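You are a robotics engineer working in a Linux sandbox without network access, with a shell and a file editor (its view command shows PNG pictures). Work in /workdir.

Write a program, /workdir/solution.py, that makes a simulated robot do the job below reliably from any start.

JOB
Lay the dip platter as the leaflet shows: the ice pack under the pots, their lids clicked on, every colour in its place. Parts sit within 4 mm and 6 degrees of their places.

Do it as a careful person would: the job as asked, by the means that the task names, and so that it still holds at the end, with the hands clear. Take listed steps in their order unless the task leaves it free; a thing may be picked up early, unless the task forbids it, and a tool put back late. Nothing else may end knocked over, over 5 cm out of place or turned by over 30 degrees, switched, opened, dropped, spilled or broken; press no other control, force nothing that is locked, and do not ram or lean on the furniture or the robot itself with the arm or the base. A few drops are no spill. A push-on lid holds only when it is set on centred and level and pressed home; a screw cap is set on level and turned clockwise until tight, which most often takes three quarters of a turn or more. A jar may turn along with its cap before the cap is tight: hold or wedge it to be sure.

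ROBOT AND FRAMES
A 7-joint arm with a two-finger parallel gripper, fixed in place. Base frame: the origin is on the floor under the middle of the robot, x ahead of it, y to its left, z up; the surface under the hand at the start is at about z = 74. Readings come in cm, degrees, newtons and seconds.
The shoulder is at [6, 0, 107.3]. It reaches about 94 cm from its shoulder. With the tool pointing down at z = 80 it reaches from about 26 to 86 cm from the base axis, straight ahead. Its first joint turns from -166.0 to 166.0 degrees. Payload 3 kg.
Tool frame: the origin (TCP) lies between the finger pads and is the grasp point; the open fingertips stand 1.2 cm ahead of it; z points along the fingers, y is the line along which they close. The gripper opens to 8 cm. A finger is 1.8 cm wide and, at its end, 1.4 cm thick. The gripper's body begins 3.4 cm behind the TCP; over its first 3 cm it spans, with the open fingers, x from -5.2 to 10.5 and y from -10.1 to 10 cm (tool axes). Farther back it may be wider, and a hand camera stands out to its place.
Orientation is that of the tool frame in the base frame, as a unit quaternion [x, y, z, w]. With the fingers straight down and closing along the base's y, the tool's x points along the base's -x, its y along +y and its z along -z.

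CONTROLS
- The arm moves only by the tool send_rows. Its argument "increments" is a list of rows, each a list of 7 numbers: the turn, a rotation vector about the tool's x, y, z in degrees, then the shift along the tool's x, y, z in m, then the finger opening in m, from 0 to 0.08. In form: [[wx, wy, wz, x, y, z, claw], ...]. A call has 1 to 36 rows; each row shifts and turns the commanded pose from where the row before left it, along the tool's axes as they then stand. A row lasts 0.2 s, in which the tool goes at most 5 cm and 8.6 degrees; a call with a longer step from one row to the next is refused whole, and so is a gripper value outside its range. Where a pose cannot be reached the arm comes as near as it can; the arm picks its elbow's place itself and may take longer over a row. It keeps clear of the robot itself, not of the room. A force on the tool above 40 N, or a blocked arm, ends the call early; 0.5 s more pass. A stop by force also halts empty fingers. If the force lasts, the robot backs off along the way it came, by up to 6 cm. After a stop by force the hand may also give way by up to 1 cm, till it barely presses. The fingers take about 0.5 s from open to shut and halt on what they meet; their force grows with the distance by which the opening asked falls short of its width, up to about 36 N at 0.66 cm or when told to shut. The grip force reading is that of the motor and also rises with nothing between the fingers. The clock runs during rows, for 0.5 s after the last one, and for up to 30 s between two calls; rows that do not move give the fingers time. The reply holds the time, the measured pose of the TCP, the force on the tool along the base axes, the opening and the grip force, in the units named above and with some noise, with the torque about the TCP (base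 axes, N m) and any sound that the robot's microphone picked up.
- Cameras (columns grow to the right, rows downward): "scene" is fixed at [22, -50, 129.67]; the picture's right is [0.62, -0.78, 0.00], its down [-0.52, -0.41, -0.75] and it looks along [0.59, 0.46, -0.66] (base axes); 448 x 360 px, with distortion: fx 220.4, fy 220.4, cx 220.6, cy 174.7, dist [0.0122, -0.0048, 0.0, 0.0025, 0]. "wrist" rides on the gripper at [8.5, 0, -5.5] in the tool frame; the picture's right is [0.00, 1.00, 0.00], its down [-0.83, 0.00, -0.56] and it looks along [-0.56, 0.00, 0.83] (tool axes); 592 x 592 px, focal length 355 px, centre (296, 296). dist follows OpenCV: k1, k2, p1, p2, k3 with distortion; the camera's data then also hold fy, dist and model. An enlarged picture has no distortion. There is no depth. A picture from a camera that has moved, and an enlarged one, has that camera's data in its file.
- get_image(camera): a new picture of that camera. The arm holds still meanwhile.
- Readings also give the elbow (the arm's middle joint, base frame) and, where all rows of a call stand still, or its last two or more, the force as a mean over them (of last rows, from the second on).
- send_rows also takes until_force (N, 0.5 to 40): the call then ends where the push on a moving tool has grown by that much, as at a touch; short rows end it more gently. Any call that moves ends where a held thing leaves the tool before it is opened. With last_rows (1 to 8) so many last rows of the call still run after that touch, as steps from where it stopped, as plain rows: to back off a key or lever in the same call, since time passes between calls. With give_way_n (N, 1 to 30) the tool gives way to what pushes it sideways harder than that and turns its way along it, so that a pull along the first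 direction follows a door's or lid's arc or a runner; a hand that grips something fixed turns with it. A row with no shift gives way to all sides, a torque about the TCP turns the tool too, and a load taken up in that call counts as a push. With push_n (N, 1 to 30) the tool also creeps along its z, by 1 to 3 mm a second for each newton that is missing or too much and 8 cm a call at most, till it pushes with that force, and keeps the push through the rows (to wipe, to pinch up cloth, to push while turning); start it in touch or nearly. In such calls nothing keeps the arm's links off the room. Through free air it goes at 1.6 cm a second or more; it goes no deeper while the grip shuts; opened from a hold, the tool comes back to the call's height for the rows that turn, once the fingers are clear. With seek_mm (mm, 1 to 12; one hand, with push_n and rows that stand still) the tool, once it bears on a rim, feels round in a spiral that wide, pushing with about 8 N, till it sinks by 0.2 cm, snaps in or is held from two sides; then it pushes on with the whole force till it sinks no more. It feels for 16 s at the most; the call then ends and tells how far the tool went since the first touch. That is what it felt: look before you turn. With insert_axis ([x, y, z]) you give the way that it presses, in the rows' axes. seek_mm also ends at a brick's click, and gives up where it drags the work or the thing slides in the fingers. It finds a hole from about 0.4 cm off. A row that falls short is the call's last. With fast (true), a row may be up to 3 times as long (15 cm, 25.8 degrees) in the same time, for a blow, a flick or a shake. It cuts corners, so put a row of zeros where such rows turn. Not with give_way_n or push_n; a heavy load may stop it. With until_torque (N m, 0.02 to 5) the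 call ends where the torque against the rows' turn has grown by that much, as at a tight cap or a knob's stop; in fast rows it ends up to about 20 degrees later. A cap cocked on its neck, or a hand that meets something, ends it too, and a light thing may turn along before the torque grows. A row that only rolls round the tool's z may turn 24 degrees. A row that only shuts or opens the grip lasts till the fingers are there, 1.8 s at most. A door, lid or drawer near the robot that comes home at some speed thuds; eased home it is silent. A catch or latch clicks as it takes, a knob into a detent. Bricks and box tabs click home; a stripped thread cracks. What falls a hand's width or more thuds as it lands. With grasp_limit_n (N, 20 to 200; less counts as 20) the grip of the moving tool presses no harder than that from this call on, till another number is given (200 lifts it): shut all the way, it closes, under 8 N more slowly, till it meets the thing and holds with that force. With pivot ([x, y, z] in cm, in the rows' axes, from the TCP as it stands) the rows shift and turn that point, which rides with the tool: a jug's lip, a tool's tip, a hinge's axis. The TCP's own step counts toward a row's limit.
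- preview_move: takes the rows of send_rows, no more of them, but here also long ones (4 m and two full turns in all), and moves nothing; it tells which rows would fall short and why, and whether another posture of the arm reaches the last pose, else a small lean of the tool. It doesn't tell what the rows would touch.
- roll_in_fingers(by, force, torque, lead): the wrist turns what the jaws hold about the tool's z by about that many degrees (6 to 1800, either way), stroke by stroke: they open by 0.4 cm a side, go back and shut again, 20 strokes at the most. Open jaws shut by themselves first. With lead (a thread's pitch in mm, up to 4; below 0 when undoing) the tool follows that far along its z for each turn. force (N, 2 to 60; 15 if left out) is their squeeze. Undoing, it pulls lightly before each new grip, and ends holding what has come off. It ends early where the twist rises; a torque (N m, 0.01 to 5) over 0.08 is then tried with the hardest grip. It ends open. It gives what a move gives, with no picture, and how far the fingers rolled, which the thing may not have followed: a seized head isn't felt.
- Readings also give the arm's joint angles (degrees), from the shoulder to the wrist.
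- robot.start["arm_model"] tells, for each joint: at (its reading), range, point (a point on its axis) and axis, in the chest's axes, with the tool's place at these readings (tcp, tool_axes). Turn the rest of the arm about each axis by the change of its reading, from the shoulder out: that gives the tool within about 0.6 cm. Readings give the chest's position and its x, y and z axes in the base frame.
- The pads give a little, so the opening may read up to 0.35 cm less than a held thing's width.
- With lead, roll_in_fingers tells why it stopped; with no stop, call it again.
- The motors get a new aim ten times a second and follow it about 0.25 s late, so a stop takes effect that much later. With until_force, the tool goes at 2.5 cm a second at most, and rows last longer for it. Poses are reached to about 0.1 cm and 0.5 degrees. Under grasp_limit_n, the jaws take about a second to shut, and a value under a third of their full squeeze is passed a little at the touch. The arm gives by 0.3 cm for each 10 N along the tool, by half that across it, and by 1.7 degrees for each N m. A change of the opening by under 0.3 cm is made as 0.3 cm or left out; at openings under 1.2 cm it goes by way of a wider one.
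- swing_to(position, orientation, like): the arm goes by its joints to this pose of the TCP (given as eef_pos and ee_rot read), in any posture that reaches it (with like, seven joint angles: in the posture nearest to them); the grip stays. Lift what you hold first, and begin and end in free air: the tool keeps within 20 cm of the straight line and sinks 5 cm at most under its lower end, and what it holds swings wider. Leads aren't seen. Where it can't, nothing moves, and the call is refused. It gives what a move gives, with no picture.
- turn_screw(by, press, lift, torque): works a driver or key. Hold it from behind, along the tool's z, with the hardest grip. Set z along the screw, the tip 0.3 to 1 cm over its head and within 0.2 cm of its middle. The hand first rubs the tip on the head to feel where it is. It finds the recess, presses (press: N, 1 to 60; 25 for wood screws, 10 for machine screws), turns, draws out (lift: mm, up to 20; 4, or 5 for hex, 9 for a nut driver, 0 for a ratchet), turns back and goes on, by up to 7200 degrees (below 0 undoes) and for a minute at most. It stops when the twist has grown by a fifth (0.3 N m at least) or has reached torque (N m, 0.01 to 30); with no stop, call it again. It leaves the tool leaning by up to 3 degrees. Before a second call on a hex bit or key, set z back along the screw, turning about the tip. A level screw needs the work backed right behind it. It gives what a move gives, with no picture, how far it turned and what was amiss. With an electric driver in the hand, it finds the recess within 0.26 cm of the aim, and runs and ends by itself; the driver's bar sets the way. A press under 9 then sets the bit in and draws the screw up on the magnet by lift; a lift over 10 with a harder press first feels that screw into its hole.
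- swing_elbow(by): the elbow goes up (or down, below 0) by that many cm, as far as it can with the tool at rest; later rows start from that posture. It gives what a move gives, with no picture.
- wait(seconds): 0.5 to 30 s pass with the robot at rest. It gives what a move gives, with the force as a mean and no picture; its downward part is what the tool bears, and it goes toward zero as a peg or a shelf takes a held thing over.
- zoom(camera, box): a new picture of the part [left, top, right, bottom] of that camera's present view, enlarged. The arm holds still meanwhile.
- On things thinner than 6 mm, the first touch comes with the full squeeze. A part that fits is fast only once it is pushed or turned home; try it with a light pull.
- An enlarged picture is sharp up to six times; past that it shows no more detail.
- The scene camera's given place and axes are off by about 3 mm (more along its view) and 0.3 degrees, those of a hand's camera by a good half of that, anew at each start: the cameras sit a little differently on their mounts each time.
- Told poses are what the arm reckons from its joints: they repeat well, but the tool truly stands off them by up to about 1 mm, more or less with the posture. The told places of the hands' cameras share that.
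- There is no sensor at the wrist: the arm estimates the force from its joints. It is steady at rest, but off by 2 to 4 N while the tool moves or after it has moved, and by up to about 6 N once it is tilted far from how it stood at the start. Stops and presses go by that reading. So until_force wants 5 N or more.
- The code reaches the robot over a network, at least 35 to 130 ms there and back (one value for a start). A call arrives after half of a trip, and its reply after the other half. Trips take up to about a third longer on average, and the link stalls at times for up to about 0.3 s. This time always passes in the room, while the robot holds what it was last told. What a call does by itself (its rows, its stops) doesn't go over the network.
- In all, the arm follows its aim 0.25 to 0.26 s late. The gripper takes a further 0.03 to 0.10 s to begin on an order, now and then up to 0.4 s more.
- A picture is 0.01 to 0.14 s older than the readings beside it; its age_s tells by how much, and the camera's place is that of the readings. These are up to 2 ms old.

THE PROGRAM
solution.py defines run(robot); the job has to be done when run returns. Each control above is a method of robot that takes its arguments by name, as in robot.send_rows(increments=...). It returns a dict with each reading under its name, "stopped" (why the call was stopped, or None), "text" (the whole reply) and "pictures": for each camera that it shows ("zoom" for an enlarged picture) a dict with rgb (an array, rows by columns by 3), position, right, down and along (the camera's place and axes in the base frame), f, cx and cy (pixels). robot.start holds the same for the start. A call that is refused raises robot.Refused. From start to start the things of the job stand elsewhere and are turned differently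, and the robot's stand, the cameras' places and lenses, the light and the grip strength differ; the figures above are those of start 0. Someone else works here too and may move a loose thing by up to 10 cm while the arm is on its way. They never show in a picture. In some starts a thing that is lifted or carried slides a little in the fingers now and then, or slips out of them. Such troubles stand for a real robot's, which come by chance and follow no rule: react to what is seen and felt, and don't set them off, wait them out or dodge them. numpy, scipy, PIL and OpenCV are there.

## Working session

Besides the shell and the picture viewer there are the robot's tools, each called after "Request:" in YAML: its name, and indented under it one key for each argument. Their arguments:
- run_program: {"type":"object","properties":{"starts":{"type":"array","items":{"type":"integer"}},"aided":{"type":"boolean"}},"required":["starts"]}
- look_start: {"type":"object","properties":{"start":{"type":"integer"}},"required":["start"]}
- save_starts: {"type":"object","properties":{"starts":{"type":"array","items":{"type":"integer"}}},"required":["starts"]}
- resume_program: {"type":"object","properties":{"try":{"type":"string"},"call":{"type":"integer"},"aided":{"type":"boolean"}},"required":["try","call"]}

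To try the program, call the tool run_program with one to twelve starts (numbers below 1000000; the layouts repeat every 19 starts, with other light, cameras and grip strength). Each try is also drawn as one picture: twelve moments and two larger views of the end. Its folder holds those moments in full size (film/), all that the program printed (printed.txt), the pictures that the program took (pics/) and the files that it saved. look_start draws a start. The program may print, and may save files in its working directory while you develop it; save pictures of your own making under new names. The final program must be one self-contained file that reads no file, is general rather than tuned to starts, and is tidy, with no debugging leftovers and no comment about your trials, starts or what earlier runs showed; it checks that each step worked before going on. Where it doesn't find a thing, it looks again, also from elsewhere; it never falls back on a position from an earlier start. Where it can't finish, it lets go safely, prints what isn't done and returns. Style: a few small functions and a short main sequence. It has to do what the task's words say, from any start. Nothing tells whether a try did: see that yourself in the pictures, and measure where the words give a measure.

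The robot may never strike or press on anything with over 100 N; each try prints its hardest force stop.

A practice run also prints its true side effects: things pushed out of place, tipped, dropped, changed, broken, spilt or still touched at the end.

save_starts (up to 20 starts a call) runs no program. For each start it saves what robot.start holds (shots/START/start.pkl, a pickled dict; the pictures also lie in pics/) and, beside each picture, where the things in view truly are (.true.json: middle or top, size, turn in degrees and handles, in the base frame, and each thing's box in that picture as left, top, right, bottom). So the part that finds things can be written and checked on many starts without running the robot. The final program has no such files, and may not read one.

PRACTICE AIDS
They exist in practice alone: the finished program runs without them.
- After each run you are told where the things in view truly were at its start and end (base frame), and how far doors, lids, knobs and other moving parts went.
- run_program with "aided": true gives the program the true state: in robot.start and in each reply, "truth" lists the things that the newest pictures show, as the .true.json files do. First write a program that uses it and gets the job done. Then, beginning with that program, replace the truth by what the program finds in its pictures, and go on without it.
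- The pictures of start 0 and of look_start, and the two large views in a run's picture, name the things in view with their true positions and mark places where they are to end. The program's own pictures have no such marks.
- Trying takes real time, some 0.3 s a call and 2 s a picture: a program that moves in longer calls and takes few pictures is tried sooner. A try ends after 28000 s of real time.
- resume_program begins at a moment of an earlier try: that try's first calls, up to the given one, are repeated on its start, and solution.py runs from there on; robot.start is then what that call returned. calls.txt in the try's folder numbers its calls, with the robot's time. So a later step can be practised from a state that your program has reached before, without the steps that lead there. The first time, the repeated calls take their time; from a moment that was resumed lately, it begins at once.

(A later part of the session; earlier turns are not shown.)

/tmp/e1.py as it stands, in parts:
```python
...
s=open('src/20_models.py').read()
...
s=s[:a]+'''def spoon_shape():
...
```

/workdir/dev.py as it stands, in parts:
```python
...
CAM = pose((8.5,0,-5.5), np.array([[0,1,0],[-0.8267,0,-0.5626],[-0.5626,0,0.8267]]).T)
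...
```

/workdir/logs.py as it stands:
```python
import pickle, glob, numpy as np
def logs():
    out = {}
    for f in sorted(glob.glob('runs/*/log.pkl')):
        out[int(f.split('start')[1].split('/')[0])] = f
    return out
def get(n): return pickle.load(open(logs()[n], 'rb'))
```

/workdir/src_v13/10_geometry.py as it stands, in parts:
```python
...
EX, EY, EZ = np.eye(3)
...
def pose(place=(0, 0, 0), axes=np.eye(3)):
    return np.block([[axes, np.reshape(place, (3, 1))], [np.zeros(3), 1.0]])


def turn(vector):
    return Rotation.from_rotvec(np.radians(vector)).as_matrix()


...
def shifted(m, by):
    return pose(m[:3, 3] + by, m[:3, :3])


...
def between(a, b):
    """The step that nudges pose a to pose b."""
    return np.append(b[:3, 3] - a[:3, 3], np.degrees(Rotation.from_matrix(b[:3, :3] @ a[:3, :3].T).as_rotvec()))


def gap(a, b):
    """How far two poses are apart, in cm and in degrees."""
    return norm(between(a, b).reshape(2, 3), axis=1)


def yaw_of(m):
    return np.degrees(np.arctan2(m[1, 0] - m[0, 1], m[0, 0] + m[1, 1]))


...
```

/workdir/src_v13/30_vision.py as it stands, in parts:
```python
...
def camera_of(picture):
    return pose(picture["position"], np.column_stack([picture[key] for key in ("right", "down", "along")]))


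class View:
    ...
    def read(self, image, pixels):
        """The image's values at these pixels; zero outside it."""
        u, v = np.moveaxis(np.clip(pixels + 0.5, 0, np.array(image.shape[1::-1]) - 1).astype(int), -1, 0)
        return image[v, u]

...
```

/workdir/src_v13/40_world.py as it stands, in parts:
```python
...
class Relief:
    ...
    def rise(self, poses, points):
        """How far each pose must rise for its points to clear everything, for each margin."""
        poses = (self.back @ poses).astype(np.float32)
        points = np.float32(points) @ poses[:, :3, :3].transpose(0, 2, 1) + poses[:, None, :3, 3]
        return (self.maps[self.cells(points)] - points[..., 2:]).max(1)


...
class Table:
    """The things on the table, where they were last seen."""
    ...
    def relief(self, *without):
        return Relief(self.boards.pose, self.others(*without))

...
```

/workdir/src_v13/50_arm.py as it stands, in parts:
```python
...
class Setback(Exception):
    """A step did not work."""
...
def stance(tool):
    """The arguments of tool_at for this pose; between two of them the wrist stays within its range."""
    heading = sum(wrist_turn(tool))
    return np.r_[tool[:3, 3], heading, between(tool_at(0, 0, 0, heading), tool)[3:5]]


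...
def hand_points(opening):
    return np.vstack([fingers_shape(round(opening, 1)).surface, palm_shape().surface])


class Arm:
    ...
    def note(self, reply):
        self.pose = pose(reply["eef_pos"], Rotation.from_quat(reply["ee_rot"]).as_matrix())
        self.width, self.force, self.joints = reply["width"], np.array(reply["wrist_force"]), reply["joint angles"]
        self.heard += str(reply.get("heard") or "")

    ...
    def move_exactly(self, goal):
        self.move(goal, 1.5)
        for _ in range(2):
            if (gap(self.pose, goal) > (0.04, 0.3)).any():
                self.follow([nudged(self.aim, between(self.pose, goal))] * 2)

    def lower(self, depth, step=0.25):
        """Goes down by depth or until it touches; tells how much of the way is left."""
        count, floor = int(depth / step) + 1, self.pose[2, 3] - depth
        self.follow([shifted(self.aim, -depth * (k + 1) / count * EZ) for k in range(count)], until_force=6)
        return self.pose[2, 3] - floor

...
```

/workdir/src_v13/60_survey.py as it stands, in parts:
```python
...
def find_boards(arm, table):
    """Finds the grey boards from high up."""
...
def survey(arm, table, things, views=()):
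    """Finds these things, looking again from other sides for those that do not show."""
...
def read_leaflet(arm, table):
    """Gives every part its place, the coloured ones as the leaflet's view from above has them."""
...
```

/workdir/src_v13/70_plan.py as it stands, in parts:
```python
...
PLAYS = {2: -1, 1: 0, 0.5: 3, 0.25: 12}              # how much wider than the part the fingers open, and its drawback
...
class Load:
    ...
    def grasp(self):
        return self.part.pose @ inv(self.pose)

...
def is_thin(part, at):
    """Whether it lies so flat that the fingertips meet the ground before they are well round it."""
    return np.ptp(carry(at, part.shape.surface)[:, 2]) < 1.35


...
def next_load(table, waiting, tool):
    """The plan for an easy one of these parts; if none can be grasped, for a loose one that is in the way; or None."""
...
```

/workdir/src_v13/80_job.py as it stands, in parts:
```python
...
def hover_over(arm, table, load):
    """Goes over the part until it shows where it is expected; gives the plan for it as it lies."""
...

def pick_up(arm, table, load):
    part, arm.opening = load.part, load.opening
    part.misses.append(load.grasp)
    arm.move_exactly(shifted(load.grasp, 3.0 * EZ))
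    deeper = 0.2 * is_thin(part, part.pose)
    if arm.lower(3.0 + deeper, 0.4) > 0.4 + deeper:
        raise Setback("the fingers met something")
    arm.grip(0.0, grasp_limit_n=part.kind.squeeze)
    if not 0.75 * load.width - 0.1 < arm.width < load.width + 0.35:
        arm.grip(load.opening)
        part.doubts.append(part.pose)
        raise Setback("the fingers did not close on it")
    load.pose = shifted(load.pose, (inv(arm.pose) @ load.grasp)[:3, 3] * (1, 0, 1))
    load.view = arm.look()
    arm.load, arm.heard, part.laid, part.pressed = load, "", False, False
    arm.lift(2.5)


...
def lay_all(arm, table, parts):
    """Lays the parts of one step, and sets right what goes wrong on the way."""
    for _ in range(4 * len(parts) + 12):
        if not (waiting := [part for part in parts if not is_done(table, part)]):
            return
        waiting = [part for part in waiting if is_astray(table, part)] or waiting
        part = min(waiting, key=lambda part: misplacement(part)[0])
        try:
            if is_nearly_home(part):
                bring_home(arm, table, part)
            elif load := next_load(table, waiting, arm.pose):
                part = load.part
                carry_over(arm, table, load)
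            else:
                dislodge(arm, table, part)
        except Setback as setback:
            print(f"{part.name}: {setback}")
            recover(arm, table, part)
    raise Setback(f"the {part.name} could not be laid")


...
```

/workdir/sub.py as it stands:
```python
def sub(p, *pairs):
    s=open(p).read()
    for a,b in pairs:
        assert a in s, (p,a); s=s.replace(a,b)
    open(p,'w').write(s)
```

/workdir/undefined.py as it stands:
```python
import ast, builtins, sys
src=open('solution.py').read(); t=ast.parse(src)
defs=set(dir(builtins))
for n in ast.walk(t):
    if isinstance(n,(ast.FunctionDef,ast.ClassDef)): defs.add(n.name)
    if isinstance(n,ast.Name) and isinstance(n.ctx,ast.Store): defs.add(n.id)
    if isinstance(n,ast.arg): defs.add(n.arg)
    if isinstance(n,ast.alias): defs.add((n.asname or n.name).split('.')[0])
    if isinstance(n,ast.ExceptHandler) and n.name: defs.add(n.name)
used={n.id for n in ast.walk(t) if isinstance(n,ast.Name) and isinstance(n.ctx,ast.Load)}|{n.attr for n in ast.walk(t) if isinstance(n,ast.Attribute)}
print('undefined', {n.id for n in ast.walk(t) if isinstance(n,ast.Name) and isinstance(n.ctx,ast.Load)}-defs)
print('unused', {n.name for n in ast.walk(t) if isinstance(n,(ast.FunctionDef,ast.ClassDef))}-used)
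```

View /workdir/view/m.png

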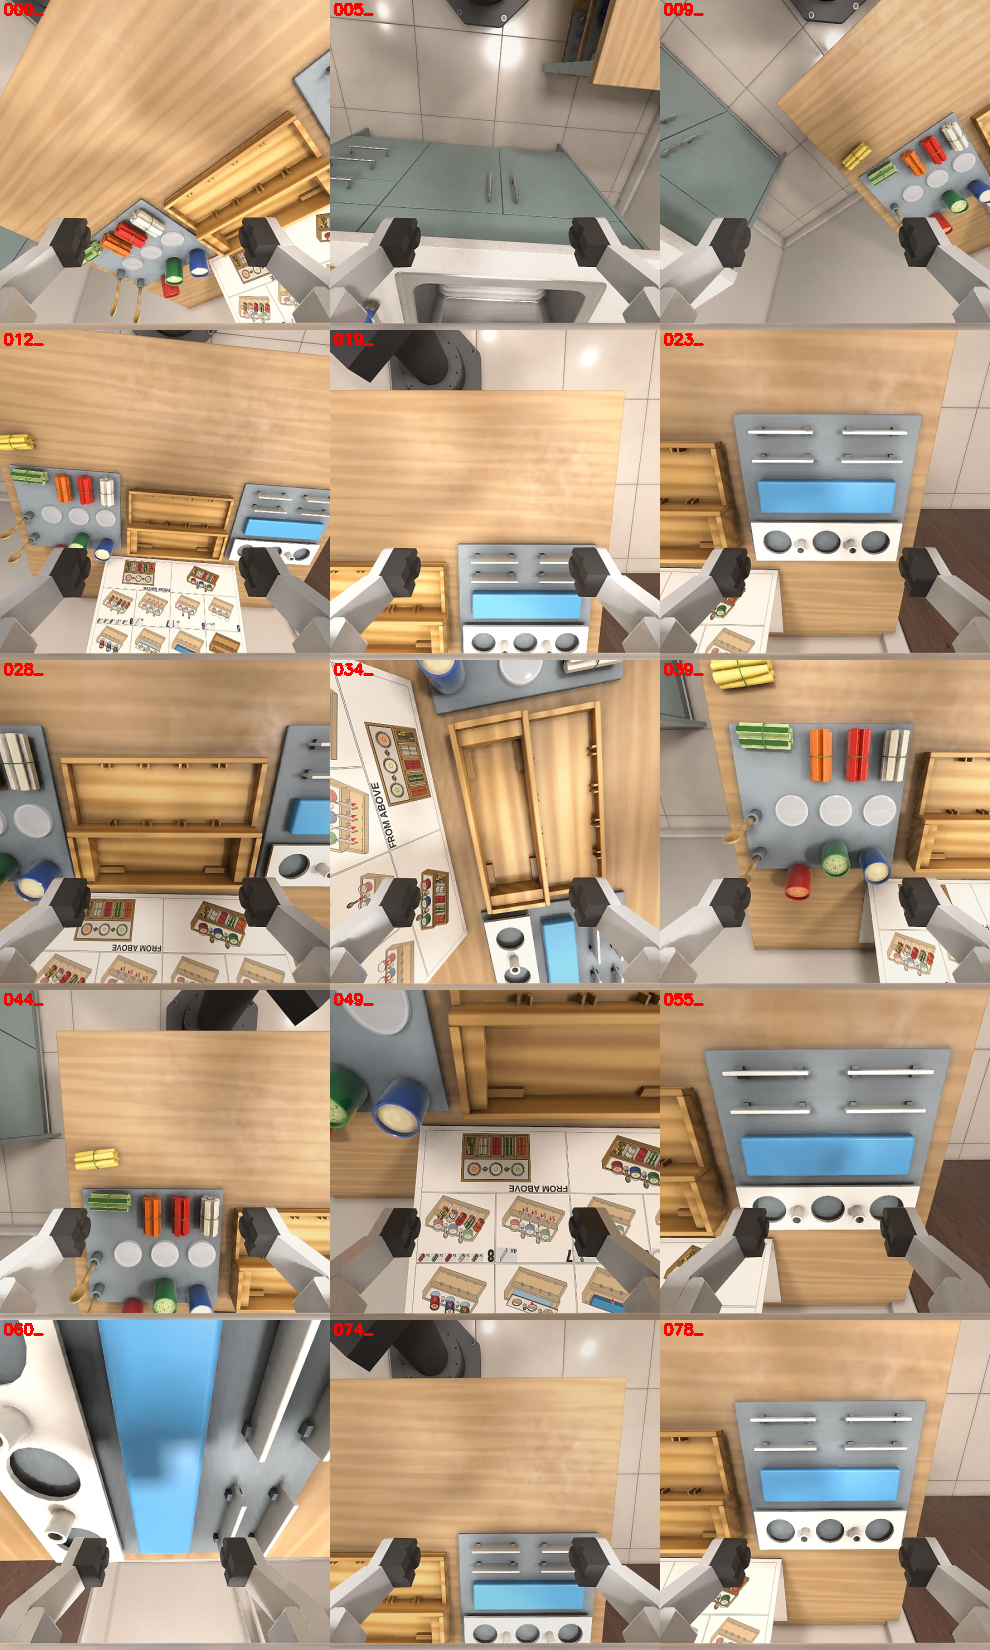

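```bash
cd /workdir && cat runs/053_start521/pics/060_wrist.json && cat src/40_world.py && ls *.py
```

```text
{"position": [31.83, 69.57, 87.59], "right": [-0.7098, -0.7043, 0.0072], "down": [-0.5232, 0.5339, 0.6642], "along": [-0.4717, 0.4678, -0.7475], "f": 355.0, "cx": 296.0, "cy": 296.0, "age_s": 0.045}

# ---------------------------------------------------------------- what is known of the table

class Relief:
    """How high the things stand, as maps in which they are grown sideways by each of MARGINS."""
    MARGINS, CELL = (0, 0.1, 0.3, 0.6, 1.4), 0.1
    CORNER, SIZE = np.array([-50, -65]), np.array([900, 1300])

    def __init__(self, station, things):
        self.back, self.ground = inv(station), station[2, 3]
        points = carry(self.back, np.vstack([carry(thing.pose, thing.shape.surface) for thing in things]))
        heights = np.zeros(self.SIZE, np.float32)
        np.maximum.at(heights, self.cells(points), points[:, 2].astype(np.float32))
        heights = cv2.morphologyEx(heights, cv2.MORPH_CLOSE, np.ones((3, 3)))
        brushes = [cv2.getStructuringElement(cv2.MORPH_ELLIPSE, (round(2 * margin / self.CELL) + 1,) * 2) for margin in self.MARGINS]
        self.maps = np.dstack([np.float16(cv2.dilate(heights, brush)) for brush in brushes])

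    def cells(self, points):
        return tuple(np.moveaxis(np.clip((points[..., :2] - self.CORNER) / self.CELL + 0.5, 0, self.SIZE - 1).astype(int), -1, 0))

    def covers(self, poses):
        """Whether the poses are over the table."""
        return (abs((self.back @ poses)[..., :2, 3] - (-8, 0)) < (38, 46)).all(-1)

    def bears(self, at, points):
        """Whether the points, at this pose, have something close under them on all sides of their middle."""
        points = carry(self.back @ at, points)
        borne = points[self.maps[self.cells(points)][:, 2] > points[:, 2] - 0.5] - points.mean(0)
        return (borne @ circle(8).T).max(0, initial=-1).min() > 0

    def rise(self, poses, points):
        """How far each pose must rise for its points to clear everything, for each margin."""
        poses = (self.back @ poses).astype(np.float32)
        points = np.float32(points) @ poses[:, :3, :3].transpose(0, 2, 1) + poses[:, None, :3, 3]
        return (self.maps[self.cells(points)] - points[..., 2:]).max(1)


def strewn(station, low, high, count, rest=flat()):
    """Guessed poses all over a region of the table."""
    poses = np.tile(rest, (count, 1, 1))
    poses[:, :3, :3] = turn(np.outer(RANDOM.uniform(0, 360, count), EZ)) @ poses[:, :3, :3]
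    poses[:, :2, 3] += RANDOM.uniform(low, high, (count, 2))
    return station @ poses


def judged(thing, at, views, others, spread):
    """The fitted pose near at, and how surely the thing is there."""
    at, share = fit(Thing(thing.name, thing.shape, at), views, others, spread)
    return at, share * min(1, 0.5 + colour_share(thing.shape.skin, at[None], views)[0])


def best_pose(thing, guesses, views, others, relief=None):
    """The pose near any of the guesses that suits the pictures best, and how surely."""
    wobble = thing.kind.wobble
    found = []
    for at in likely_poses(thing.shape, guesses, views, np.array([1, 1, 0.4, wobble, wobble, 6]), relief):
        found.append(judged(thing, at, views, others, (0.6, 0.6, 0.3, 0.3 + wobble, 0.3 + wobble, 3)))
    return max(found, key=lambda pair: pair[1])


class Table:
    """The things on the table, where they were last seen."""
    SURE = 0.36

    def __init__(self):
        self.boards, self.platter = Thing("boards", boards_shape()), Thing("platter", platter_shape())
        self.leaflet, self.parts = Thing("leaflet", leaflet_shape()), make_parts()
        self.loose = sum(self.parts.values(), [])
        self.things = [self.boards, self.platter, self.leaflet, *self.loose]
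        self.first_views, self.first_finds = [], []     # how it all looked at the start

    def others(self, *without):
        return [thing for thing in self.things if thing.pose is not None and thing not in without]

    def relief(self, *without):
        return Relief(self.boards.pose, self.others(*without))

    def floor_under(self, points):
        """The height of the table, the board or the platter's floor there."""
        table, raised = self.boards.pose[2, 3], False
        for thing in [thing for thing in (self.boards, self.platter) if thing.pose is not None]:
            inside = carry(inv(thing.pose), np.atleast_2d(points) * (1, 1, 0) + (table + 0.4) * EZ)
            raised |= thing.shape.hides(inside, inside, 0)
        return table + 0.8 * raised

    def guesses(self, thing):
        """Lots of guessed poses, in a batch for each way that the thing can lie, each with what it may rest on."""
        station = self.boards.pose
        if thing is self.platter:
            yield scatter([station], (5, 5, 0, 0, 0, 12), 5000), None
        elif thing is self.leaflet:
            yield scatter([station @ pose((15, 0, 0.1), turn(-60 * EY))], (4, 7, 0, 0, 0, 10), 5000), None
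        else:
            middle, rests = pose(thing.shape.surface.mean(0)), thing.kind.rests
            overhanging = [part for part in self.parts["pots"] + self.parts["lids"] if part.laid]
            batches = [(rest, 0, []) for rest in rests] + [(rests[-1], 30, [])] + [(rests[-1], 12, overhanging)] * bool(overhanging)
            for rest, tumble, ignored in batches:
                poses = scatter(strewn(station, (-42, -46), (22, 46), 90000, rest @ middle), (0, 0, 0, tumble, tumble, 0), 90000)
                if thing.pose is not None:
                    poses[::2, :2, 3] = (thing.pose @ middle)[:2, 3] + RANDOM.normal(size=(45000, 2)) * RANDOM.choice((2.5, 7, 7), (45000, 1))
                yield poses @ inv(middle), self.relief(thing, *thing.riders, *ignored)

    def seats(self, thing):
        """The poses in which a stand holds the thing, and by how much it is turned there, as a peg may be once it has been handled."""
        free = thing.kind.peg and bool(thing.misses)
        for seat in [self.boards.pose @ seat for seat in thing.kind.seats] + ([thing.goal] if free else []):
            known = thing.pose is not None and gap(thing.pose, seat)[0] < 1
            for turned in range(0, 360, 30) if free else [0]:
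                yield flat(*seat[:3, 3], yaw_of(thing.pose if known else seat) + turned), turned

    def search(self, thing, views):
        """Looks for the thing in its stands and in its place, then all over these views."""
        def rank(find):
            at, sure = find
            tilt = gap(at, self.at_rest(thing, at)[0])[1]
            toppling = tilt > 15 and not ground.bears(at, thing.shape.surface)
            seated = sum(gap(at, self.boards.pose @ seat)[0] < 0.5 for seat in thing.kind.seats)
            return sure + 0.12 * (seated - toppling - sum(gap(at, doubt)[0] < 2 for doubt in thing.doubts)) - min(0.002 * tilt, 0.06)

        def news(view):
            for old in self.first_views:
                if thing in self.loose and (gap(old.camera, view.camera) < 2).all():
                    return view.since(old.without([], [find for find in self.first_finds if find.name == thing.name]), self.boards.pose[2, 3] + 1)
            return view

        others, ground = self.others(thing, *thing.riders), self.relief(thing, *thing.riders)
        blanked = [news(view).without(others, [other for other in others if other is self.leaflet or other.name == thing.name]) for view in views]
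        homes = [seat for seat, _ in self.seats(thing)] + ([thing.goal, thing.pose] if thing.base else [])
        found = [(at, sure + 0.05) for at, sure in (judged(thing, home, blanked, others, (0.3, 0.3, 0.1, 1, 1, 2)) for home in homes)]
        for guesses, relief in self.guesses(thing):
            if max(map(rank, found), default=0) < (0.8 if self.first_views else 0.55):
                found.append(best_pose(thing, guesses, blanked, others, relief))
        return any(self.settle(thing, at, views) for at, sure in sorted(found, key=rank, reverse=True) if sure > self.SURE + 0.1)

    def confirm(self, thing, views, spread=0.35, least=SURE):
        """Whether the thing is about where it was; refines its pose."""
        tilt = 1 + thing.kind.wobble / 2
        for start in [thing.pose, *(seat for seat, turned in self.seats(thing) if turned and gap(seat, thing.pose)[0] < 1)]:
            at, sure = judged(thing, start, views, self.others(thing), (spread, spread, spread, tilt, tilt, 8 * spread))
            if sure > least:
                return self.settle(thing, at, views)
        return False

    def at_rest(self, thing, at):
        """The nearest pose in which the thing lies level on the ground, and the least height at which it may be as it is."""
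        rest = max((rest @ twin for rest, twin in product(thing.kind.rests, thing.kind.twins)), key=lambda rest: at[2, :3] @ rest[2, :3])
        middle, points = pose(carry(at, thing.shape.surface.mean(0))), carry(at, thing.shape.surface[::5])
        floors = self.floor_under(points) if thing.kind.grips else np.full(len(points), self.boards.pose[2, 3])
        level = nudged(middle, np.r_[0, 0, 0, np.degrees(np.cross(at[:3, :3] @ rest[2, :3], EZ))]) @ inv(middle) @ at
        level[2, 3] = np.median(floors) + rest[2, 3]
        return level, at[2, 3] + (floors - points[:, 2]).max()

    def settle(self, thing, at, views):
        """Takes the thing to stand in its stand or lie level on what is under it, unless the pictures speak against that.
        False if it would hang in the air or be off the table."""
        middle = pose(thing.shape.surface.mean(0))
        sight = (views[-1].camera - at @ middle)[:3, 3]
        level, lowest = self.at_rest(thing, at)
        options = [(shifted(at, sight / sight[2] * max(0, lowest - at[2, 3])), thing.kind.wobble / 3 + 0.1, 1.5, 0)]
        for height in [level[2, 3]] + ([thing.goal[2, 3]] if thing.base and gap(at, thing.goal)[0] < 4 else []):
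            start = shifted(level, (height - level[2, 3]) * EZ)
            sink = ((start - at) @ middle)[2, 3]
            if gap(start, at)[1] < 14 and abs(sink) < 1.3:
                options.append((shifted(start, sight * (1, 1, 0) / sight[2] * sink), 0.01, 1.5, 0.12))
        lean, bonus = (0.01, 0.3) if not thing.misses else (1.0, 0.17) if thing.kind.peg else (0.01, 0.06)
        for seat, turned in self.seats(thing):
            if gap(seat @ middle, at @ middle)[0] < 2:
                options.append((seat, lean, 6 if turned or thing.twisted else 0.3, bonus - 0.04 * bool(turned)))
        others = self.others(thing)
        fitted = [(*judged(thing, start, views, others, (0.2, 0.2, 0.01 + lean / 20, lean, lean, yaw)), bonus) for start, lean, yaw, bonus in options]
        at = max(fitted, key=lambda option: option[1] + option[2])[0]
        if thing.kind.rolls:
            at = at @ middle @ pose(axes=turn(-np.degrees(np.arctan2(at[2, 1], at[2, 2])) * EX)) @ inv(middle)
        relief = self.relief(thing)
        if not relief.covers(at @ middle) or relief.rise(at[None], thing.shape.surface[::5])[0, 2] < -0.8:
            return False
        thing.move_to(min((at @ twin for twin in thing.kind.twins), key=lambda at: gap(at, thing.goal)[1]) if thing.base else at)
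        return True

    def refresh(self, views, but=None):
        """Brings the poses of the things that these views should show up to date; gives those that are gone."""
        gone = []
        for thing in self.others(self.boards, but):
            if max(edges_in_view(view, thing, [view.hand, *self.others(thing)])[-1] for view in views) > 0.4:
                if not (self.confirm(thing, views) or self.search(thing, views)):
                    gone.append(thing)
        return gone
c_finger.py
c_holder.py
c_plat.py
c_right.py
calib1.py
collect.py
dev.py
dev7.py
drops.py
e1.py
ed.py
ends.py
ex1.py
ex2.py
ex3.py
ex4.py
ex5.py
ex6.py
exlib.py
final_v1.py
final_v2.py
final_v3.py
hooks.py
lib0.py
logs.py
mk_resume.py
mont.py
mont2.py
off.py
plain.py
q.py
q2.py
sheet.py
solution.py
sub.py
t_acc.py
t_all.py
t_base.py
t_bd.py
t_bun.py
t_catch.py
t_cf.py
t_chain.py
t_close.py
t_col.py
t_div.py
t_div7.py
t_ds.py
t_edge.py
t_end.py
t_end2.py
t_ext.py
t_far.py
t_fing.py
t_first.py
t_fs.py
t_fs2.py
t_fs3.py
t_h.py
t_hand.py
t_leaf.py
t_lid.py
t_lid2.py
t_lid3.py
t_light.py
t_lost.py
t_lost7.py
t_m2.py
t_m3.py
t_m4.py
t_m5.py
t_mc.py
t_mem.py
t_mem2.py
t_mouth.py
t_parts.py
t_ph.py
t_ph2.py
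t_plan.py
t_pose.py
t_ratio.py
t_reach.py
t_ring.py
t_seat.py
t_sl.py
t_slips.py
t_sp.py
t_spm.py
t_std.py
t_stuck.py
t_surv.py
t_tr.py
t_up.py
t_v.py
t_wb.py
t_wb2.py
t_wb3.py
t_wb4.py
t_x.py
t_y.py
t_yaw.py
undefined.py
```

```bash
cd /workdir && cat > t_replay.py <<'EOF'
from dev import *
run_ = sys.argv[1]
fs = sorted(glob.glob(f'runs/{run_}/pics/*_wrist.png'), key=lambda f:int(f.split('/')[-1].split('_')[0]))
def pic(f):
    d = json.load(open(f[:-4]+'.json')); d['rgb'] = np.array(Image.open(f).convert('RGB')); return d
class Fake:
    class Refused(Exception): pass
    def __init__(s):
        p = pic(fs[0]); s.T = camera_of(p) @ inv(CAM); s.w = 8.0; s.k = 0
        s.start = dict(s.rep(), pictures={'wrist': p})
    def rep(s): return {'eef_pos': s.T[:3,3], 'ee_rot': Rotation.from_matrix(s.T[:3,:3]).as_quat(), 'width': s.w, 'wrist_force': [0,0,0], 'joint angles': [0]*7, 'stopped': None}
    def send_rows(s, increments, **k):
        for r in increments: s.T = s.T @ pose(np.array(r[3:6])*100, turn(np.array(r[:3]))); s.w = r[6]*100
        return s.rep()
    def wait(s, **k): return s.rep()
    def get_image(s, **k):
        s.k += 1; p = pic(fs[s.k]); print(fs[s.k][-13:], gap(camera_of(p) @ inv(CAM), s.T)); return {'pictures': {'wrist': p}}
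arm, table = Arm(Fake()), Table()
views = find_boards(arm, table)
print('fix', between(pose(), arm.camera_fix))
table.first_views = survey(arm, table, table.things[1:], views[1:2])
table.first_finds = [copy(part) for part in table.loose]
read_leaflet(arm, table)
for t in table.things: print(t.name, t.pose[:3,3], round(yaw_of(t.pose),1), round(np.degrees(np.arccos(min(1,t.pose[2,2]))),1))
ice = table.parts['ice'][0]
load = next_load(table, [ice], arm.pose); print(load.opening, stance(load.grasp), load.cost)
load = hover_over(arm, table, load); print(load.opening, stance(load.grasp), load.cost, ice.pose[:3,3], yaw_of(ice.pose))
rel = table.relief(ice)
for pl in PLAYS: print(pl, rel.rise(load.grasp[None], hand_points(5.55+pl)))
pickle.dump([t.pose for t in table.things], open('rp.pkl','wb'))
EOF
time python t_replay.py 053_start521
```

```text
005_wrist.png [0.06 0.34]
009_wrist.png [0.29 0.58]
012_wrist.png [0.06 0.14]
fix [ 0.    0.08 -0.06 -0.    0.01  0.01]
019_wrist.png [0.59 0.36]
023_wrist.png [0.42 0.53]
028_wrist.png [0.55 0.45]
034_wrist.png [0.48 0.21]
039_wrist.png [0.46 0.23]
044_wrist.png [0.47 0.31]
049_wrist.png [0.15 0.62]
boards [47.72 55.55 73.89] 45.0 0.0
platter [47.76 55.57 73.87] 45.1 0.0
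leaflet [58.43 66.09 74.03] 44.4 59.9
ice pack [25.18 76.13 74.69] -135.0 0.0
pot holder [31.36 82.38 75.68] -134.8 0.4
green pot [72.93 41.3  74.69] -129.5 0.0
blue pot [69.04 47.47 74.69] -128.8 0.0
red pot [81.01 39.7  74.6 ] 53.7 18.9
lid [72.36 30.08 74.69] -126.8 0.0
lid [67.09 35.34 74.69] 116.6 0.0
lid [61.83 40.69 74.69] -83.7 0.0
spoon [77.74 26.29 74.7 ] 45.0 0.0
spoon [83.06 31.59 74.7 ] 45.0 0.0
divider [13.38 73.52 74.69] 44.9 0.0
divider [22.59 64.35 74.69] 45.0 0.0
divider [25.39 67.16 74.69] 45.0 0.0
divider [16.2  76.34 74.69] 45.0 0.0
carrot bundle [62.59 27.36 74.69] -135.2 0.0
cucumber bundle [66.32 19.93 74.69] 133.7 0.0
pepper bundle [58.65 31.22 74.69] -134.9 0.0
radish bundle [54.93 35.09 74.7 ] -135.0 0.0
corn bundle [62.27 12.58 73.9 ] -37.6 0.0
6.05 [ 25.23  76.07  76.28 134.98   5.31   5.3 ] 24.682710542375776
055_wrist.png [0.22 0.62]
060_wrist.png [0.16 0.47]
5.8 [ 25.35  76.15  76.32 135.24   5.28   5.33] 30.10136664508222 [25.29 76.21 74.7 ] 45.23707734682716
2 [[1.09 1.1  1.1  1.1  2.24]]
1 [[1.09 1.09 1.09 1.1  1.1 ]]
0.5 [[0.   1.09 1.09 1.09 1.1 ]]
0.25 [[0.   0.   1.09 1.09 1.1 ]]
real	1m56.225s
user	2m8.285s
sys	0m0.996s
```

```bash
cd /workdir && grep -c "ice pack: the fingers met" runs/*/printed.txt | grep -v ":0"; ls -d runs/* | wc -l; grep -h "plan ice pack" runs/0[3-5]*/log.txt | grep -o "open .*" | sort | uniq -c; grep -n -A22 "def fingers_shape" src/20_models.py; grep -n -B1 -A8 "FINGER" src/20_models.py | head -60
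```

```text
runs/026_start47/printed.txt:1
runs/033_start66/printed.txt:1
runs/035_start106/printed.txt:1
runs/036_start107/printed.txt:1
runs/044_start331/printed.txt:1
runs/046_start502/printed.txt:2
runs/053_start521/printed.txt:6
167
     16 open 5.8
    104 open 6.0
     10 open 7.5
20:def fingers_shape(opening):
21-    """The fingers, in the tool's frame."""
22-    shape = Shape(0.3)
23-    steps = [(0, 1.47, 1.2, 0.1), (0, 1.62, 0.1, -0.5), (0.7, 2.05, -0.5, -1.3), (0.9, 2.4, -1.3, -1.9), (0.9, 2.75, -1.9, -3.4)]
24-    for side, (inner, outer, a, b) in product((-1, 1), steps):
25-        shape.box((-0.92, side * (opening / 2 + inner), a), (0.92, side * (opening / 2 + outer), b))
26-    return shape
27-
28-
29-@lru_cache(None)
30-def palm_shape():
31-    """The gripper's body, the camera, the wrist and all places where the forearm's end may be, in the tool's frame."""
32-    shape = Shape(0.8).box((-2.3, -10.1, -3.4), (2.3, 10.1, -10)).drum(0, 0, -16, -9, 5.5, False)
33-    shape.surface = np.vstack([shape.surface, *(radius * circle(60) - back * EZ for radius, back in [(9.5, 15.2), (13.4, 16.8), (15, 20.7)])])
34-    return shape.box((0, -2, -4.7), (10.9, 2, -9)).box((-5.2, -3.2, -5), (0, 3.2, -9))
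35-
36-
37-def finger_edges(opening):
38-    shape = Shape()
39-    pad_top, pad_far, pad_inner, pad_tip = (0.88, 0.92, -0.53), (-0.9, 0.82, -0.515), (-0.96, 0.02, -0.45), (0.75, 0.97, 1.09)
40-    tip, heel, bend = (0.755, 1.447, 1.07), (0.70, 1.635, -0.435), (0.95, 2.54, -2.17)
41-    lines = [(pad_top, pad_far), (pad_far, pad_inner), (pad_top, pad_tip), (tip, heel), (heel, bend),
42-             (pad_far, (-0.85, 1.53, -1.9)), (tip, (0.75, 0.2, 1.09))]
12-}
13:FINGER_GREY = np.array([146, 141, 135])
14-SLOTS = 5.28 * (np.arange(4) - 1.5)
15-SOCKETS, RACKS, RAILS = [(0.5, -42), (8, -42)], list(product((-11.6, -7.6), (24, 37))), (18.5, 42.4)    # stands on the boards
16-DRAWING, DRAWING_SCALE = np.array([4.7, -10.15, 0]), 0.35       # the view from above on the leaflet
17-
18-
19-@lru_cache(None)
20-def fingers_shape(opening):
21-    """The fingers, in the tool's frame."""
```

```bash
cd /workdir && cat ends.py; grep -n -A16 "def platter_shape\|def holder_shape\|def pot_shape\|def lid_shape" src/20_models.py | cut -c1-200; ls runs/053_start520/film runs/052_start136 | head -40
```

```text
# min scores of the first survey and notable events of a batch
import sys,glob,re
for d in sorted(glob.glob('runs/%s_*'%sys.argv[1])):
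    L=open(d+'/log.txt').read().split('\n'); sc=[]
    for l in L:
        m=re.match(r' *(\d+) \S+ \S+ search (.*?) (True|False) \[(.*?)\]',l)
        if m and int(m[1])<=9: sc.append((max(eval('['+m[4]+']')[-2:]),m[2],m[3]))
    print(d[5:],sorted(sc)[:2],'|',open(d+'/printed.txt').read().strip().replace('\n',' / ')[:300], 'joints',sum('joints' in l for l in L))
72:def platter_shape():
73-    shape = Shape().box((-10, -14, 0), (10, 14, 0.75)).paint("wood", grid((-9.6, -13.6, 2), (9.6, 13.6, 2), (2, 6, 1)))
74-    for x, high in (-10, 2.4), (0, 4.8), (9.2, 4.8):
75-        shape.box((x, -14, 0), (x + 0.8, 14, high), "t", 0.1)
76-    for side in (-1, 1):
77-        shape.box((-9.2, 13.2 * side, 0), (0, 14 * side, 2.4), "t", 0.1).box((0.8, 13.2 * side, 0), (9.2, 14 * side, 4.8), "t", 0.1)
78-        shape.box((0.8, 11.3 * side, 0), (9.2, 13.2 * side, 3.95)).line((0.8, 11.3 * side, 4), (9.2, 11.3 * side, 4), EZ, -side * EY, 0.1)
79-        for x in 0.8, 8.1:
80-            shape.box((x, 7 * side, 0), (x + 1.1, 11.3 * side, 1.6), "t", 0.05)
81-        for x, y in product((-9.2, -0.6), SLOTS):
82-            shape.box((x, y + 0.38 * side, 0.8), (x + 0.6, y + 0.62 * side, 2.4), "t", spacing=0.25)
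83-    return shape
84-
85-
86-def ice_shape():
87-    return Shape(plain=True).box((-2.77, -10.97, 0), (2.77, 10.97, 1.77), "tub", 0.3).paint("sky", grid((-2, -10, 0.9), (2, 10, 0.9), (2, 8, 1)))
88-
--
90:def holder_shape():
91-    shape = Shape().box((-4.05, -13.05, 0), (4.05, 13.05, 0.45), "t").paint("white", grid((-3.3, -12, 0.4), (3.3, 12, 0.4), (2, 8, 1)))
92-    for y in -8.8, 0, 8.8:
93-        shape.ring((0, y, 0.45), 2.53, out=-1)
94-    for y in -4.4, 4.4:
95-        shape.drum(0, y, 0.45, 2.8, 0.9).ring((0, y, 2.8), 0.9)
96-    return shape
97-
98-
99:def pot_shape(colour, dip):
100-    shape = Shape().drum(0, 0, 0, 5.15, 2.38).ring(5.12 * EZ, 2.38).ring(5.12 * EZ, 2.13, out=-1).ring(0.08 * EZ, 2.36, up=-1)
101-    shape.paint(colour, 2.3 * circle(15) + 3.8 * EZ, circle(15)).paint(colour, 0.9 * circle(5), -EZ)
102-    return shape.paint(dip, 0.9 * circle(6) + 4.6 * EZ, EZ)
103-
104-
105:def lid_shape():
106-    shape = Shape().drum(0, 0, 0, 1.35, 2.74).ring(1.3 * EZ, 2.74).ring(0.93 * EZ, 2.74).ring(0.1 * EZ, 2.73, up=-1)
107-    return shape.paint("clear", 2 * circle(10) + EZ)
108-
109-
110-def spoon_shape():
111-    """It stands on its handle; the hollow of the bowl faces against x."""
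112-    shape = Shape().drum(0, 0, 0.1, 7.85, 0.44).ring(0.1 * EZ, 0.44, up=-1).paint("wood", grid((0, 0, 3), (0, 0, 10.5), (1, 1, 10)))
113-    hoops = [size * circle(20)[:, [2, 0, 1]] * (1, 1.22, 1.76) + (x, 0, 9.44) for x, size in [(-0.33, 1), (-0.04, 0.95), (0.34, 0.5), (0.35, 0)]]
114-    before = -EX
115-    for hoop, behind in zip(hoops, hoops[1:]):
116-        ways = np.roll(hoop, -1, 0) - hoop
117-        faces = unit(np.cross(ways, behind - hoop))
118-        for share in 0.25, 0.75:
119-            shape.add_edges(hoop + share * ways, unit(ways), before, faces, crease=hoop is hoops[0])
120-            shape.add_edges(hoop + share * (behind - hoop), unit(behind - hoop), np.roll(faces, 1, 0), faces, crease=False)
121-        before = faces
runs/052_start136:
calls.txt
film
film.png
log.txt
pics
printed.txt
solution.py
v001.pkl
v002.pkl
v003.pkl
v004.pkl
v005.pkl
v006.pkl
v007.pkl
v008.pkl
v009.pkl
v010.pkl
v011.pkl
v012.pkl
v013.pkl
v014.pkl
v015.pkl
v016.pkl
v017.pkl
v018.pkl
v019.pkl
v020.pkl
v021.pkl
v022.pkl
v023.pkl
v024.pkl
v025.pkl
v026.pkl
v027.pkl
v028.pkl
v029.pkl
v030.pkl
v031.pkl
v032.pkl
```

```bash
cd /workdir && python - <<'EOF'
exec(open('sub.py').read())
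sub('src/80_job.py', ('''def pick_up(arm, table, load):
    part, arm.opening = load.part, load.opening
    part.misses.append(load.grasp)
    arm.move_exactly(shifted(load.grasp, 3.0 * EZ))
    deeper = 0.2 * is_thin(part, part.pose)
    if arm.lower(3.0 + deeper, 0.4) > 0.4 + deeper:
        raise Setback("the fingers met something")
''', '''def reach_round(arm, load):
    """Lowers the open fingers round the part; where they have little play, that is also tried a little to either side."""
    deeper = 0.2 * is_thin(load.part, load.part.pose)
    for aside in (0, -0.15, 0.15) if load.opening < load.width + 0.6 else [0]:
        arm.move_exactly(shifted(load.grasp @ pose(aside * EY), 3.0 * EZ))
        if arm.lower(3.0 + deeper, 0.4) <= 0.4 + deeper:
            return
    raise Setback("the fingers met something")


def pick_up(arm, load):
    part, arm.opening = load.part, load.opening
    part.misses.append(load.grasp)
    reach_round(arm, load)
'''), ('''    pick_up(arm, table, load)
    put_down''', '''    pick_up(arm, load)
    put_down'''))
EOF
cat drops.py | head -60; cat build.sh
```

```text
# ---- deliberate drops
_R = np.random.default_rng()
_follow = Arm.follow
def _dfollow(arm, path, **o):
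    k = _D.get('count')
    if arm.load and k is not None:
        if k < len(path) and not o:
            _D['count'] = None; part = arm.load.part; part._dropped = getattr(part, '_dropped', 0) + 1
            path = list(path[:k + 2])
            steps = [(between(a, b).reshape(2, 3) @ a[:3, :3]) for a, b in zip([arm.aim, *path], path)]
            rows = [[*sw, *sh / 100, (0 if i < k else min(arm.width + 0.7, 8)) / 100] for i, (sh, sw) in enumerate(steps)]
            arm.note(arm.robot.send_rows(increments=np.array(rows + [[0] * 6 + rows[-1][-1:]] * 2).tolist())); arm.aim = arm.pose
            _log('DROP', part.name, _st(arm.pose @ arm.load.pose))
            part.pose, arm.load = arm.pose @ arm.load.pose, None
            raise Setback('dropped on purpose')
        _D['count'] = k - len(path)
    return _follow(arm, path, **o)
Arm.follow = _dfollow
def _arm_drop(r, arm, table, load):
    if not getattr(load.part, '_dropped', 0) and _R.random() < _DROP.get(load.part.name.split()[-1], 0): _D['count'] = int(_R.integers(0, 34 if load.part.name == 'spoon' else 22))
_wrap(None, 'pick_up', _arm_drop)
for _n in 'follow_slide', 'follow_swing': _wrap(None, _n, None, lambda *a: _D.update(count=None))
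_lay_all, _recover = lay_all, recover
def recover(arm, table, part):
    _D['recs'] = _D.get('recs', 0) + 1
    if _D['recs'] > 9 + 4 * ('bundle' in part.name or part.name == 'divider') or _tm.time() - _D['t0'] > _DROP.get('limit', 6000): raise Setback('too many recoveries')
    _recover(arm, table, part)
_fa = find_again
def find_again(arm, table, part):
    _D['fa'] = _D.get('fa', 0) + 1
    if _D['fa'] > _D['recs'] + 1: raise Setback('cut')
    return _fa(arm, table, part)
def _try(arm, table, parts):
    _D['recs'] = _D['fa'] = 0
    try: _lay_all(arm, table, parts); return True
    except Setback as e:
        _log('FAILED', e); print('FAILED', e)
        if arm.load or parts[0].name in ('ice pack', 'pot holder') or 'pot' in parts[0].name: raise
def lay_all(arm, table, parts):
    if parts[0].name != 'spoon' or not _DROP.get('cycles'): return _try(arm, table, parts)
    for k, part in enumerate(list(parts)):
        for n in range(_DROP['cycles']):
            if _tm.time() - _D['t0'] > _DROP.get('limit', 6000): break
            part._dropped = 0
            if not _try(arm, table, [part]): break
            _log('RECOVERED', _D['recs'])
            if n + 1 < _DROP['cycles']:
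                try: carry_over(arm, table, plan_for(table, part, arm.pose, aside=True)); part.detours = 0; part.misses = part.misses[:1]; part.doubts = []
                except Setback: _D['recs'] = _D['fa'] = 0; recover(arm, table, part)
if len(_DROP) > 1:
    def look_over(arm, table): return True
_lift = Arm.lift
def _slift(arm, height):
    l = arm.load
    if l and height == 2.5 and l.part.name == 'spoon' and l.part.pose[2, 2] > 0.99 and l.width < 1 and l.spot is None and _R.random() < _DROP.get('slide', 0):
        far = _R.uniform(0.8, 2.4); arm.load = None; arm.grip(arm.width + 0.6); arm.move_exactly(shifted(arm.aim, far * EZ)); arm.grip(0.0, grasp_limit_n=32); arm.load = l
        _log('SLIDE', far, arm.width); _lift(arm, height); l.part._dropped = 1
    else: _lift(arm, height)
Arm.lift = _slift
#!/bin/sh
cd /workdir; cat src/[0-9]*.py > solution.py
[ "$1" = dev ] && cat hooks.py >> solution.py
[ -n "$2" ] && { echo "_DROP = dict($2)" >> solution.py; cat drops.py >> solution.py; }
python undefined.py; wc -l solution.py
```

```bash
cd /workdir && sed -i 's/def _arm_drop(r, arm, table, load)/def _arm_drop(r, arm, load)/' drops.py && ./build.sh && cat >> solution.py <<'EOF'

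_la, _lo = lay_all, Arm.lower
def lay_all(arm, table, parts):
    if parts[0].name != 'ice pack': raise Setback('stop')
    _la(arm, table, parts)
def _l(arm, *a):
    r = _lo(arm, *a); print('lower', a, 'left %.2f' % r, 'width', arm.width, arm.pose[:3, 3]); return r
Arm.lower = _l
EOF
```

```text
undefined set()
unused {'__init__', 'run'}
1756 solution.py
```

Request:
run_program:
  starts: [521,502]
  aided: true

```text
start 521: the program ran to its end; ended at 239 s after 135 calls; force stops 0; side effects: none; picture: runs/056_start521/film.png
truly, at the start (base frame, cm): bamboo platter middle [47.8, 55.6, 76.4], turned -45.0 degrees; ice pack middle [25.2, 76.2, 75.7], turned -45.0 degrees; pot holder middle [31.5, 82.4, 77.2], turned -45.0 degrees; blue dip pot middle [69.2, 47.4, 77.4], turned -39.0 degrees; green dip pot middle [73.1, 41.3, 77.4], turned -45.0 degrees; red dip pot middle [81.8, 40.3, 77.1], turned -38.0 degrees; dip spoon middle [83.2, 31.5, 80.4], turned -45.0 degrees; dip spoon middle [77.9, 26.2, 80.4], turned -45.0 degrees; white divider middle [16.3, 76.4, 76.2], turned -45.0 degrees; white divider middle [25.5, 67.2, 76.2], turned -45.0 degrees; white divider middle [13.4, 73.5, 76.2], turned -45.0 degrees; white divider middle [22.6, 64.3, 76.2], turned -45.0 degrees; carrot bundle middle [62.7, 27.4, 76.5], turned -45.0 degrees; cucumber bundle middle [66.4, 19.9, 76.5], turned 43.0 degrees; red pepper bundle middle [58.8, 31.3, 76.5], turned -45.0 degrees; white radish bundle middle [54.9, 35.1, 76.5], turned -45.0 degrees
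truly, at the end (base frame, cm): bamboo platter middle [47.6, 55.4, 76.4], turned -45.0 degrees; ice pack middle [51.3, 58.8, 75.7], turned -45.0 degrees; pot holder middle [31.5, 82.4, 77.2], turned -45.0 degrees; blue dip pot middle [69.2, 47.4, 77.4], turned -39.0 degrees; white divider middle [16.3, 76.4, 76.2], turned -45.0 degrees; white divider middle [25.5, 67.2, 76.2], turned -45.0 degrees; white divider middle [13.4, 73.5, 76.2], turned -45.0 degrees; white divider middle [22.6, 64.3, 76.2], turned -45.0 degrees; platter leaflet middle [65.4, 72.6, 87.3], turned -46.0 degrees; platter parts board middle [25.5, 76.4, 74.9], turned -45.0 degrees; vegetable board middle [68.7, 33.3, 75.5], turned -45.0 degrees
lower (np.float64(3.0), 0.4) left -0.05 width 5.71 [25.37 76.07 76.27]
lower (1.5,) left 0.04 width 5.57 [51.49 58.99 80.11]
lower (3.3, 0.2) left 1.43 width 1.01 [51.23 58.94 78.37]
lower (3.3, 0.2) left 1.38 width 1.01 [51.08 58.83 78.36]
lower (3.3, 0.2) left 0.85 width 1.01 [51.2  58.85 77.81]
lower (1.6, 0.2) left 0.80 width 1.01 [51.57 58.72 77.81]
lower (3.3, 0.2) left 0.82 width 1.01 [51.11 58.78 77.81]
lower (1.6, 0.2) left 0.82 width 1.01 [51.54 58.78 77.83]
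Not finished: stop. Not laid: pot holder, green pot, blue pot, red pot, lid, lid, lid, spoon, spoon, divider, divider, divider, divider, carrot bundle, cucumber bundle, pepper bundle, radish bundle, corn bundle.

start 502: the program ran to its end; ended at 237 s after 129 calls; force stops 0; side effects: none; picture: runs/056_start502/film.png
truly, at the start (base frame, cm): bamboo platter middle [47.8, 55.6, 76.4], turned -45.0 degrees; ice pack middle [25.2, 76.2, 75.7], turned -45.0 degrees; pot holder middle [31.5, 82.4, 77.2], turned -45.0 degrees; blue dip pot middle [69.2, 47.4, 77.4], turned -39.0 degrees; green dip pot middle [73.1, 41.3, 77.4], turned -45.0 degrees; red dip pot middle [81.8, 40.3, 77.1], turned -38.0 degrees; dip spoon middle [83.2, 31.5, 80.4], turned -45.0 degrees; dip spoon middle [77.9, 26.2, 80.4], turned -45.0 degrees; white divider middle [16.3, 76.4, 76.2], turned -45.0 degrees; white divider middle [25.5, 67.2, 76.2], turned -45.0 degrees; white divider middle [13.4, 73.5, 76.2], turned -45.0 degrees; white divider middle [22.6, 64.3, 76.2], turned -45.0 degrees; carrot bundle middle [62.7, 27.4, 76.5], turned -45.0 degrees; cucumber bundle middle [66.4, 19.9, 76.5], turned 43.0 degrees; red pepper bundle middle [58.8, 31.3, 76.5], turned -45.0 degrees; white radish bundle middle [54.9, 35.1, 76.5], turned -45.0 degrees
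truly, at the end (base frame, cm): bamboo platter middle [47.8, 55.6, 76.4], turned -45.0 degrees; ice pack middle [51.2, 59.2, 75.7], turned -45.0 degrees; pot holder middle [31.5, 82.4, 77.2], turned -45.0 degrees; blue dip pot middle [69.2, 47.4, 77.4], turned -39.0 degrees; green dip pot middle [73.1, 41.3, 77.4], turned -45.0 degrees; red dip pot middle [81.8, 40.3, 77.1], turned -38.0 degrees; dip spoon middle [83.2, 31.5, 80.4], turned -45.0 degrees; dip spoon middle [77.9, 26.2, 80.4], turned -45.0 degrees; white divider middle [16.3, 76.4, 76.2], turned -45.0 degrees; white divider middle [25.5, 67.2, 76.2], turned -45.0 degrees; white divider middle [13.4, 73.5, 76.2], turned -45.0 degrees; white divider middle [22.6, 64.3, 76.2], turned -45.0 degrees; carrot bundle middle [62.7, 27.4, 76.5], turned -45.0 degrees; cucumber bundle middle [66.4, 19.9, 76.5], turned 43.0 degrees; red pepper bundle middle [58.8, 31.3, 76.5], turned -45.0 degrees; white radish bundle middle [54.9, 35.1, 76.5], turned -45.0 degrees
lower (np.float64(3.0), 0.4) left 1.55 width 5.72 [25.51 76.07 77.96]
lower (np.float64(3.0), 0.4) left 1.57 width 5.72 [25.49 76.21 77.97]
lower (np.float64(3.0), 0.4) left 1.51 width 5.7 [25.3  76.07 77.94]
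ice pack: the fingers met something
lower (np.float64(3.0), 0.4) left -0.06 width 5.81 [25.52 76.   76.36]
lower (1.5,) left 0.00 width 5.59 [51.45 58.94 80.14]
lower (3.3, 0.2) left 0.89 width 1.01 [51.52 59.07 77.86]
Not finished: stop. Not laid: pot holder, green pot, blue pot, red pot, lid, lid, lid, spoon, spoon, divider, divider, divider, divider, carrot bundle, cucumber bundle, pepper bundle, radish bundle, corn bundle.
```

```bash
cd /workdir && python - <<'EOF'
exec(open('sub.py').read())
sub('src/80_job.py', ('''where they have little play, that is also tried a little to either side."""''', '''where they have little play, it is also tried with either one further out."""'''),
('''    for aside in (0, -0.15, 0.15) if load.opening < load.width + 0.6 else [0]:
''', '''    for aside in (0, -0.16, 0.16) if load.opening < load.width + 0.6 else [0]:
        arm.opening = load.opening + 2 * abs(aside)
'''), ('''    part, arm.opening = load.part, load.opening
    part.misses''', '''    part = load.part
    part.misses'''))
EOF
./build.sh && cat >> solution.py <<'EOF'

_la, _lo, _rr = lay_all, Arm.lower, reach_round
def lay_all(arm, table, parts):
    if parts[0].name != 'ice pack': raise Setback('stop')
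    _la(arm, table, parts)
def _l(arm, *a):
    r = _lo(arm, *a); print('lower', a, 'left %.2f' % r, 'width', arm.width, arm.pose[:3, 3]); return r
Arm.lower = _l
def reach_round(arm, load):
    e = np.random.default_rng().choice((-1, 1)) * (0.15 if load.opening < 5.9 else 0.27)
    load.part.pose = shifted(load.part.pose, e * load.grasp[:3, 1]); print('error', e)
    _rr(arm, load)
EOF
```

```text
undefined set()
unused {'run', '__init__'}
1757 solution.py
```

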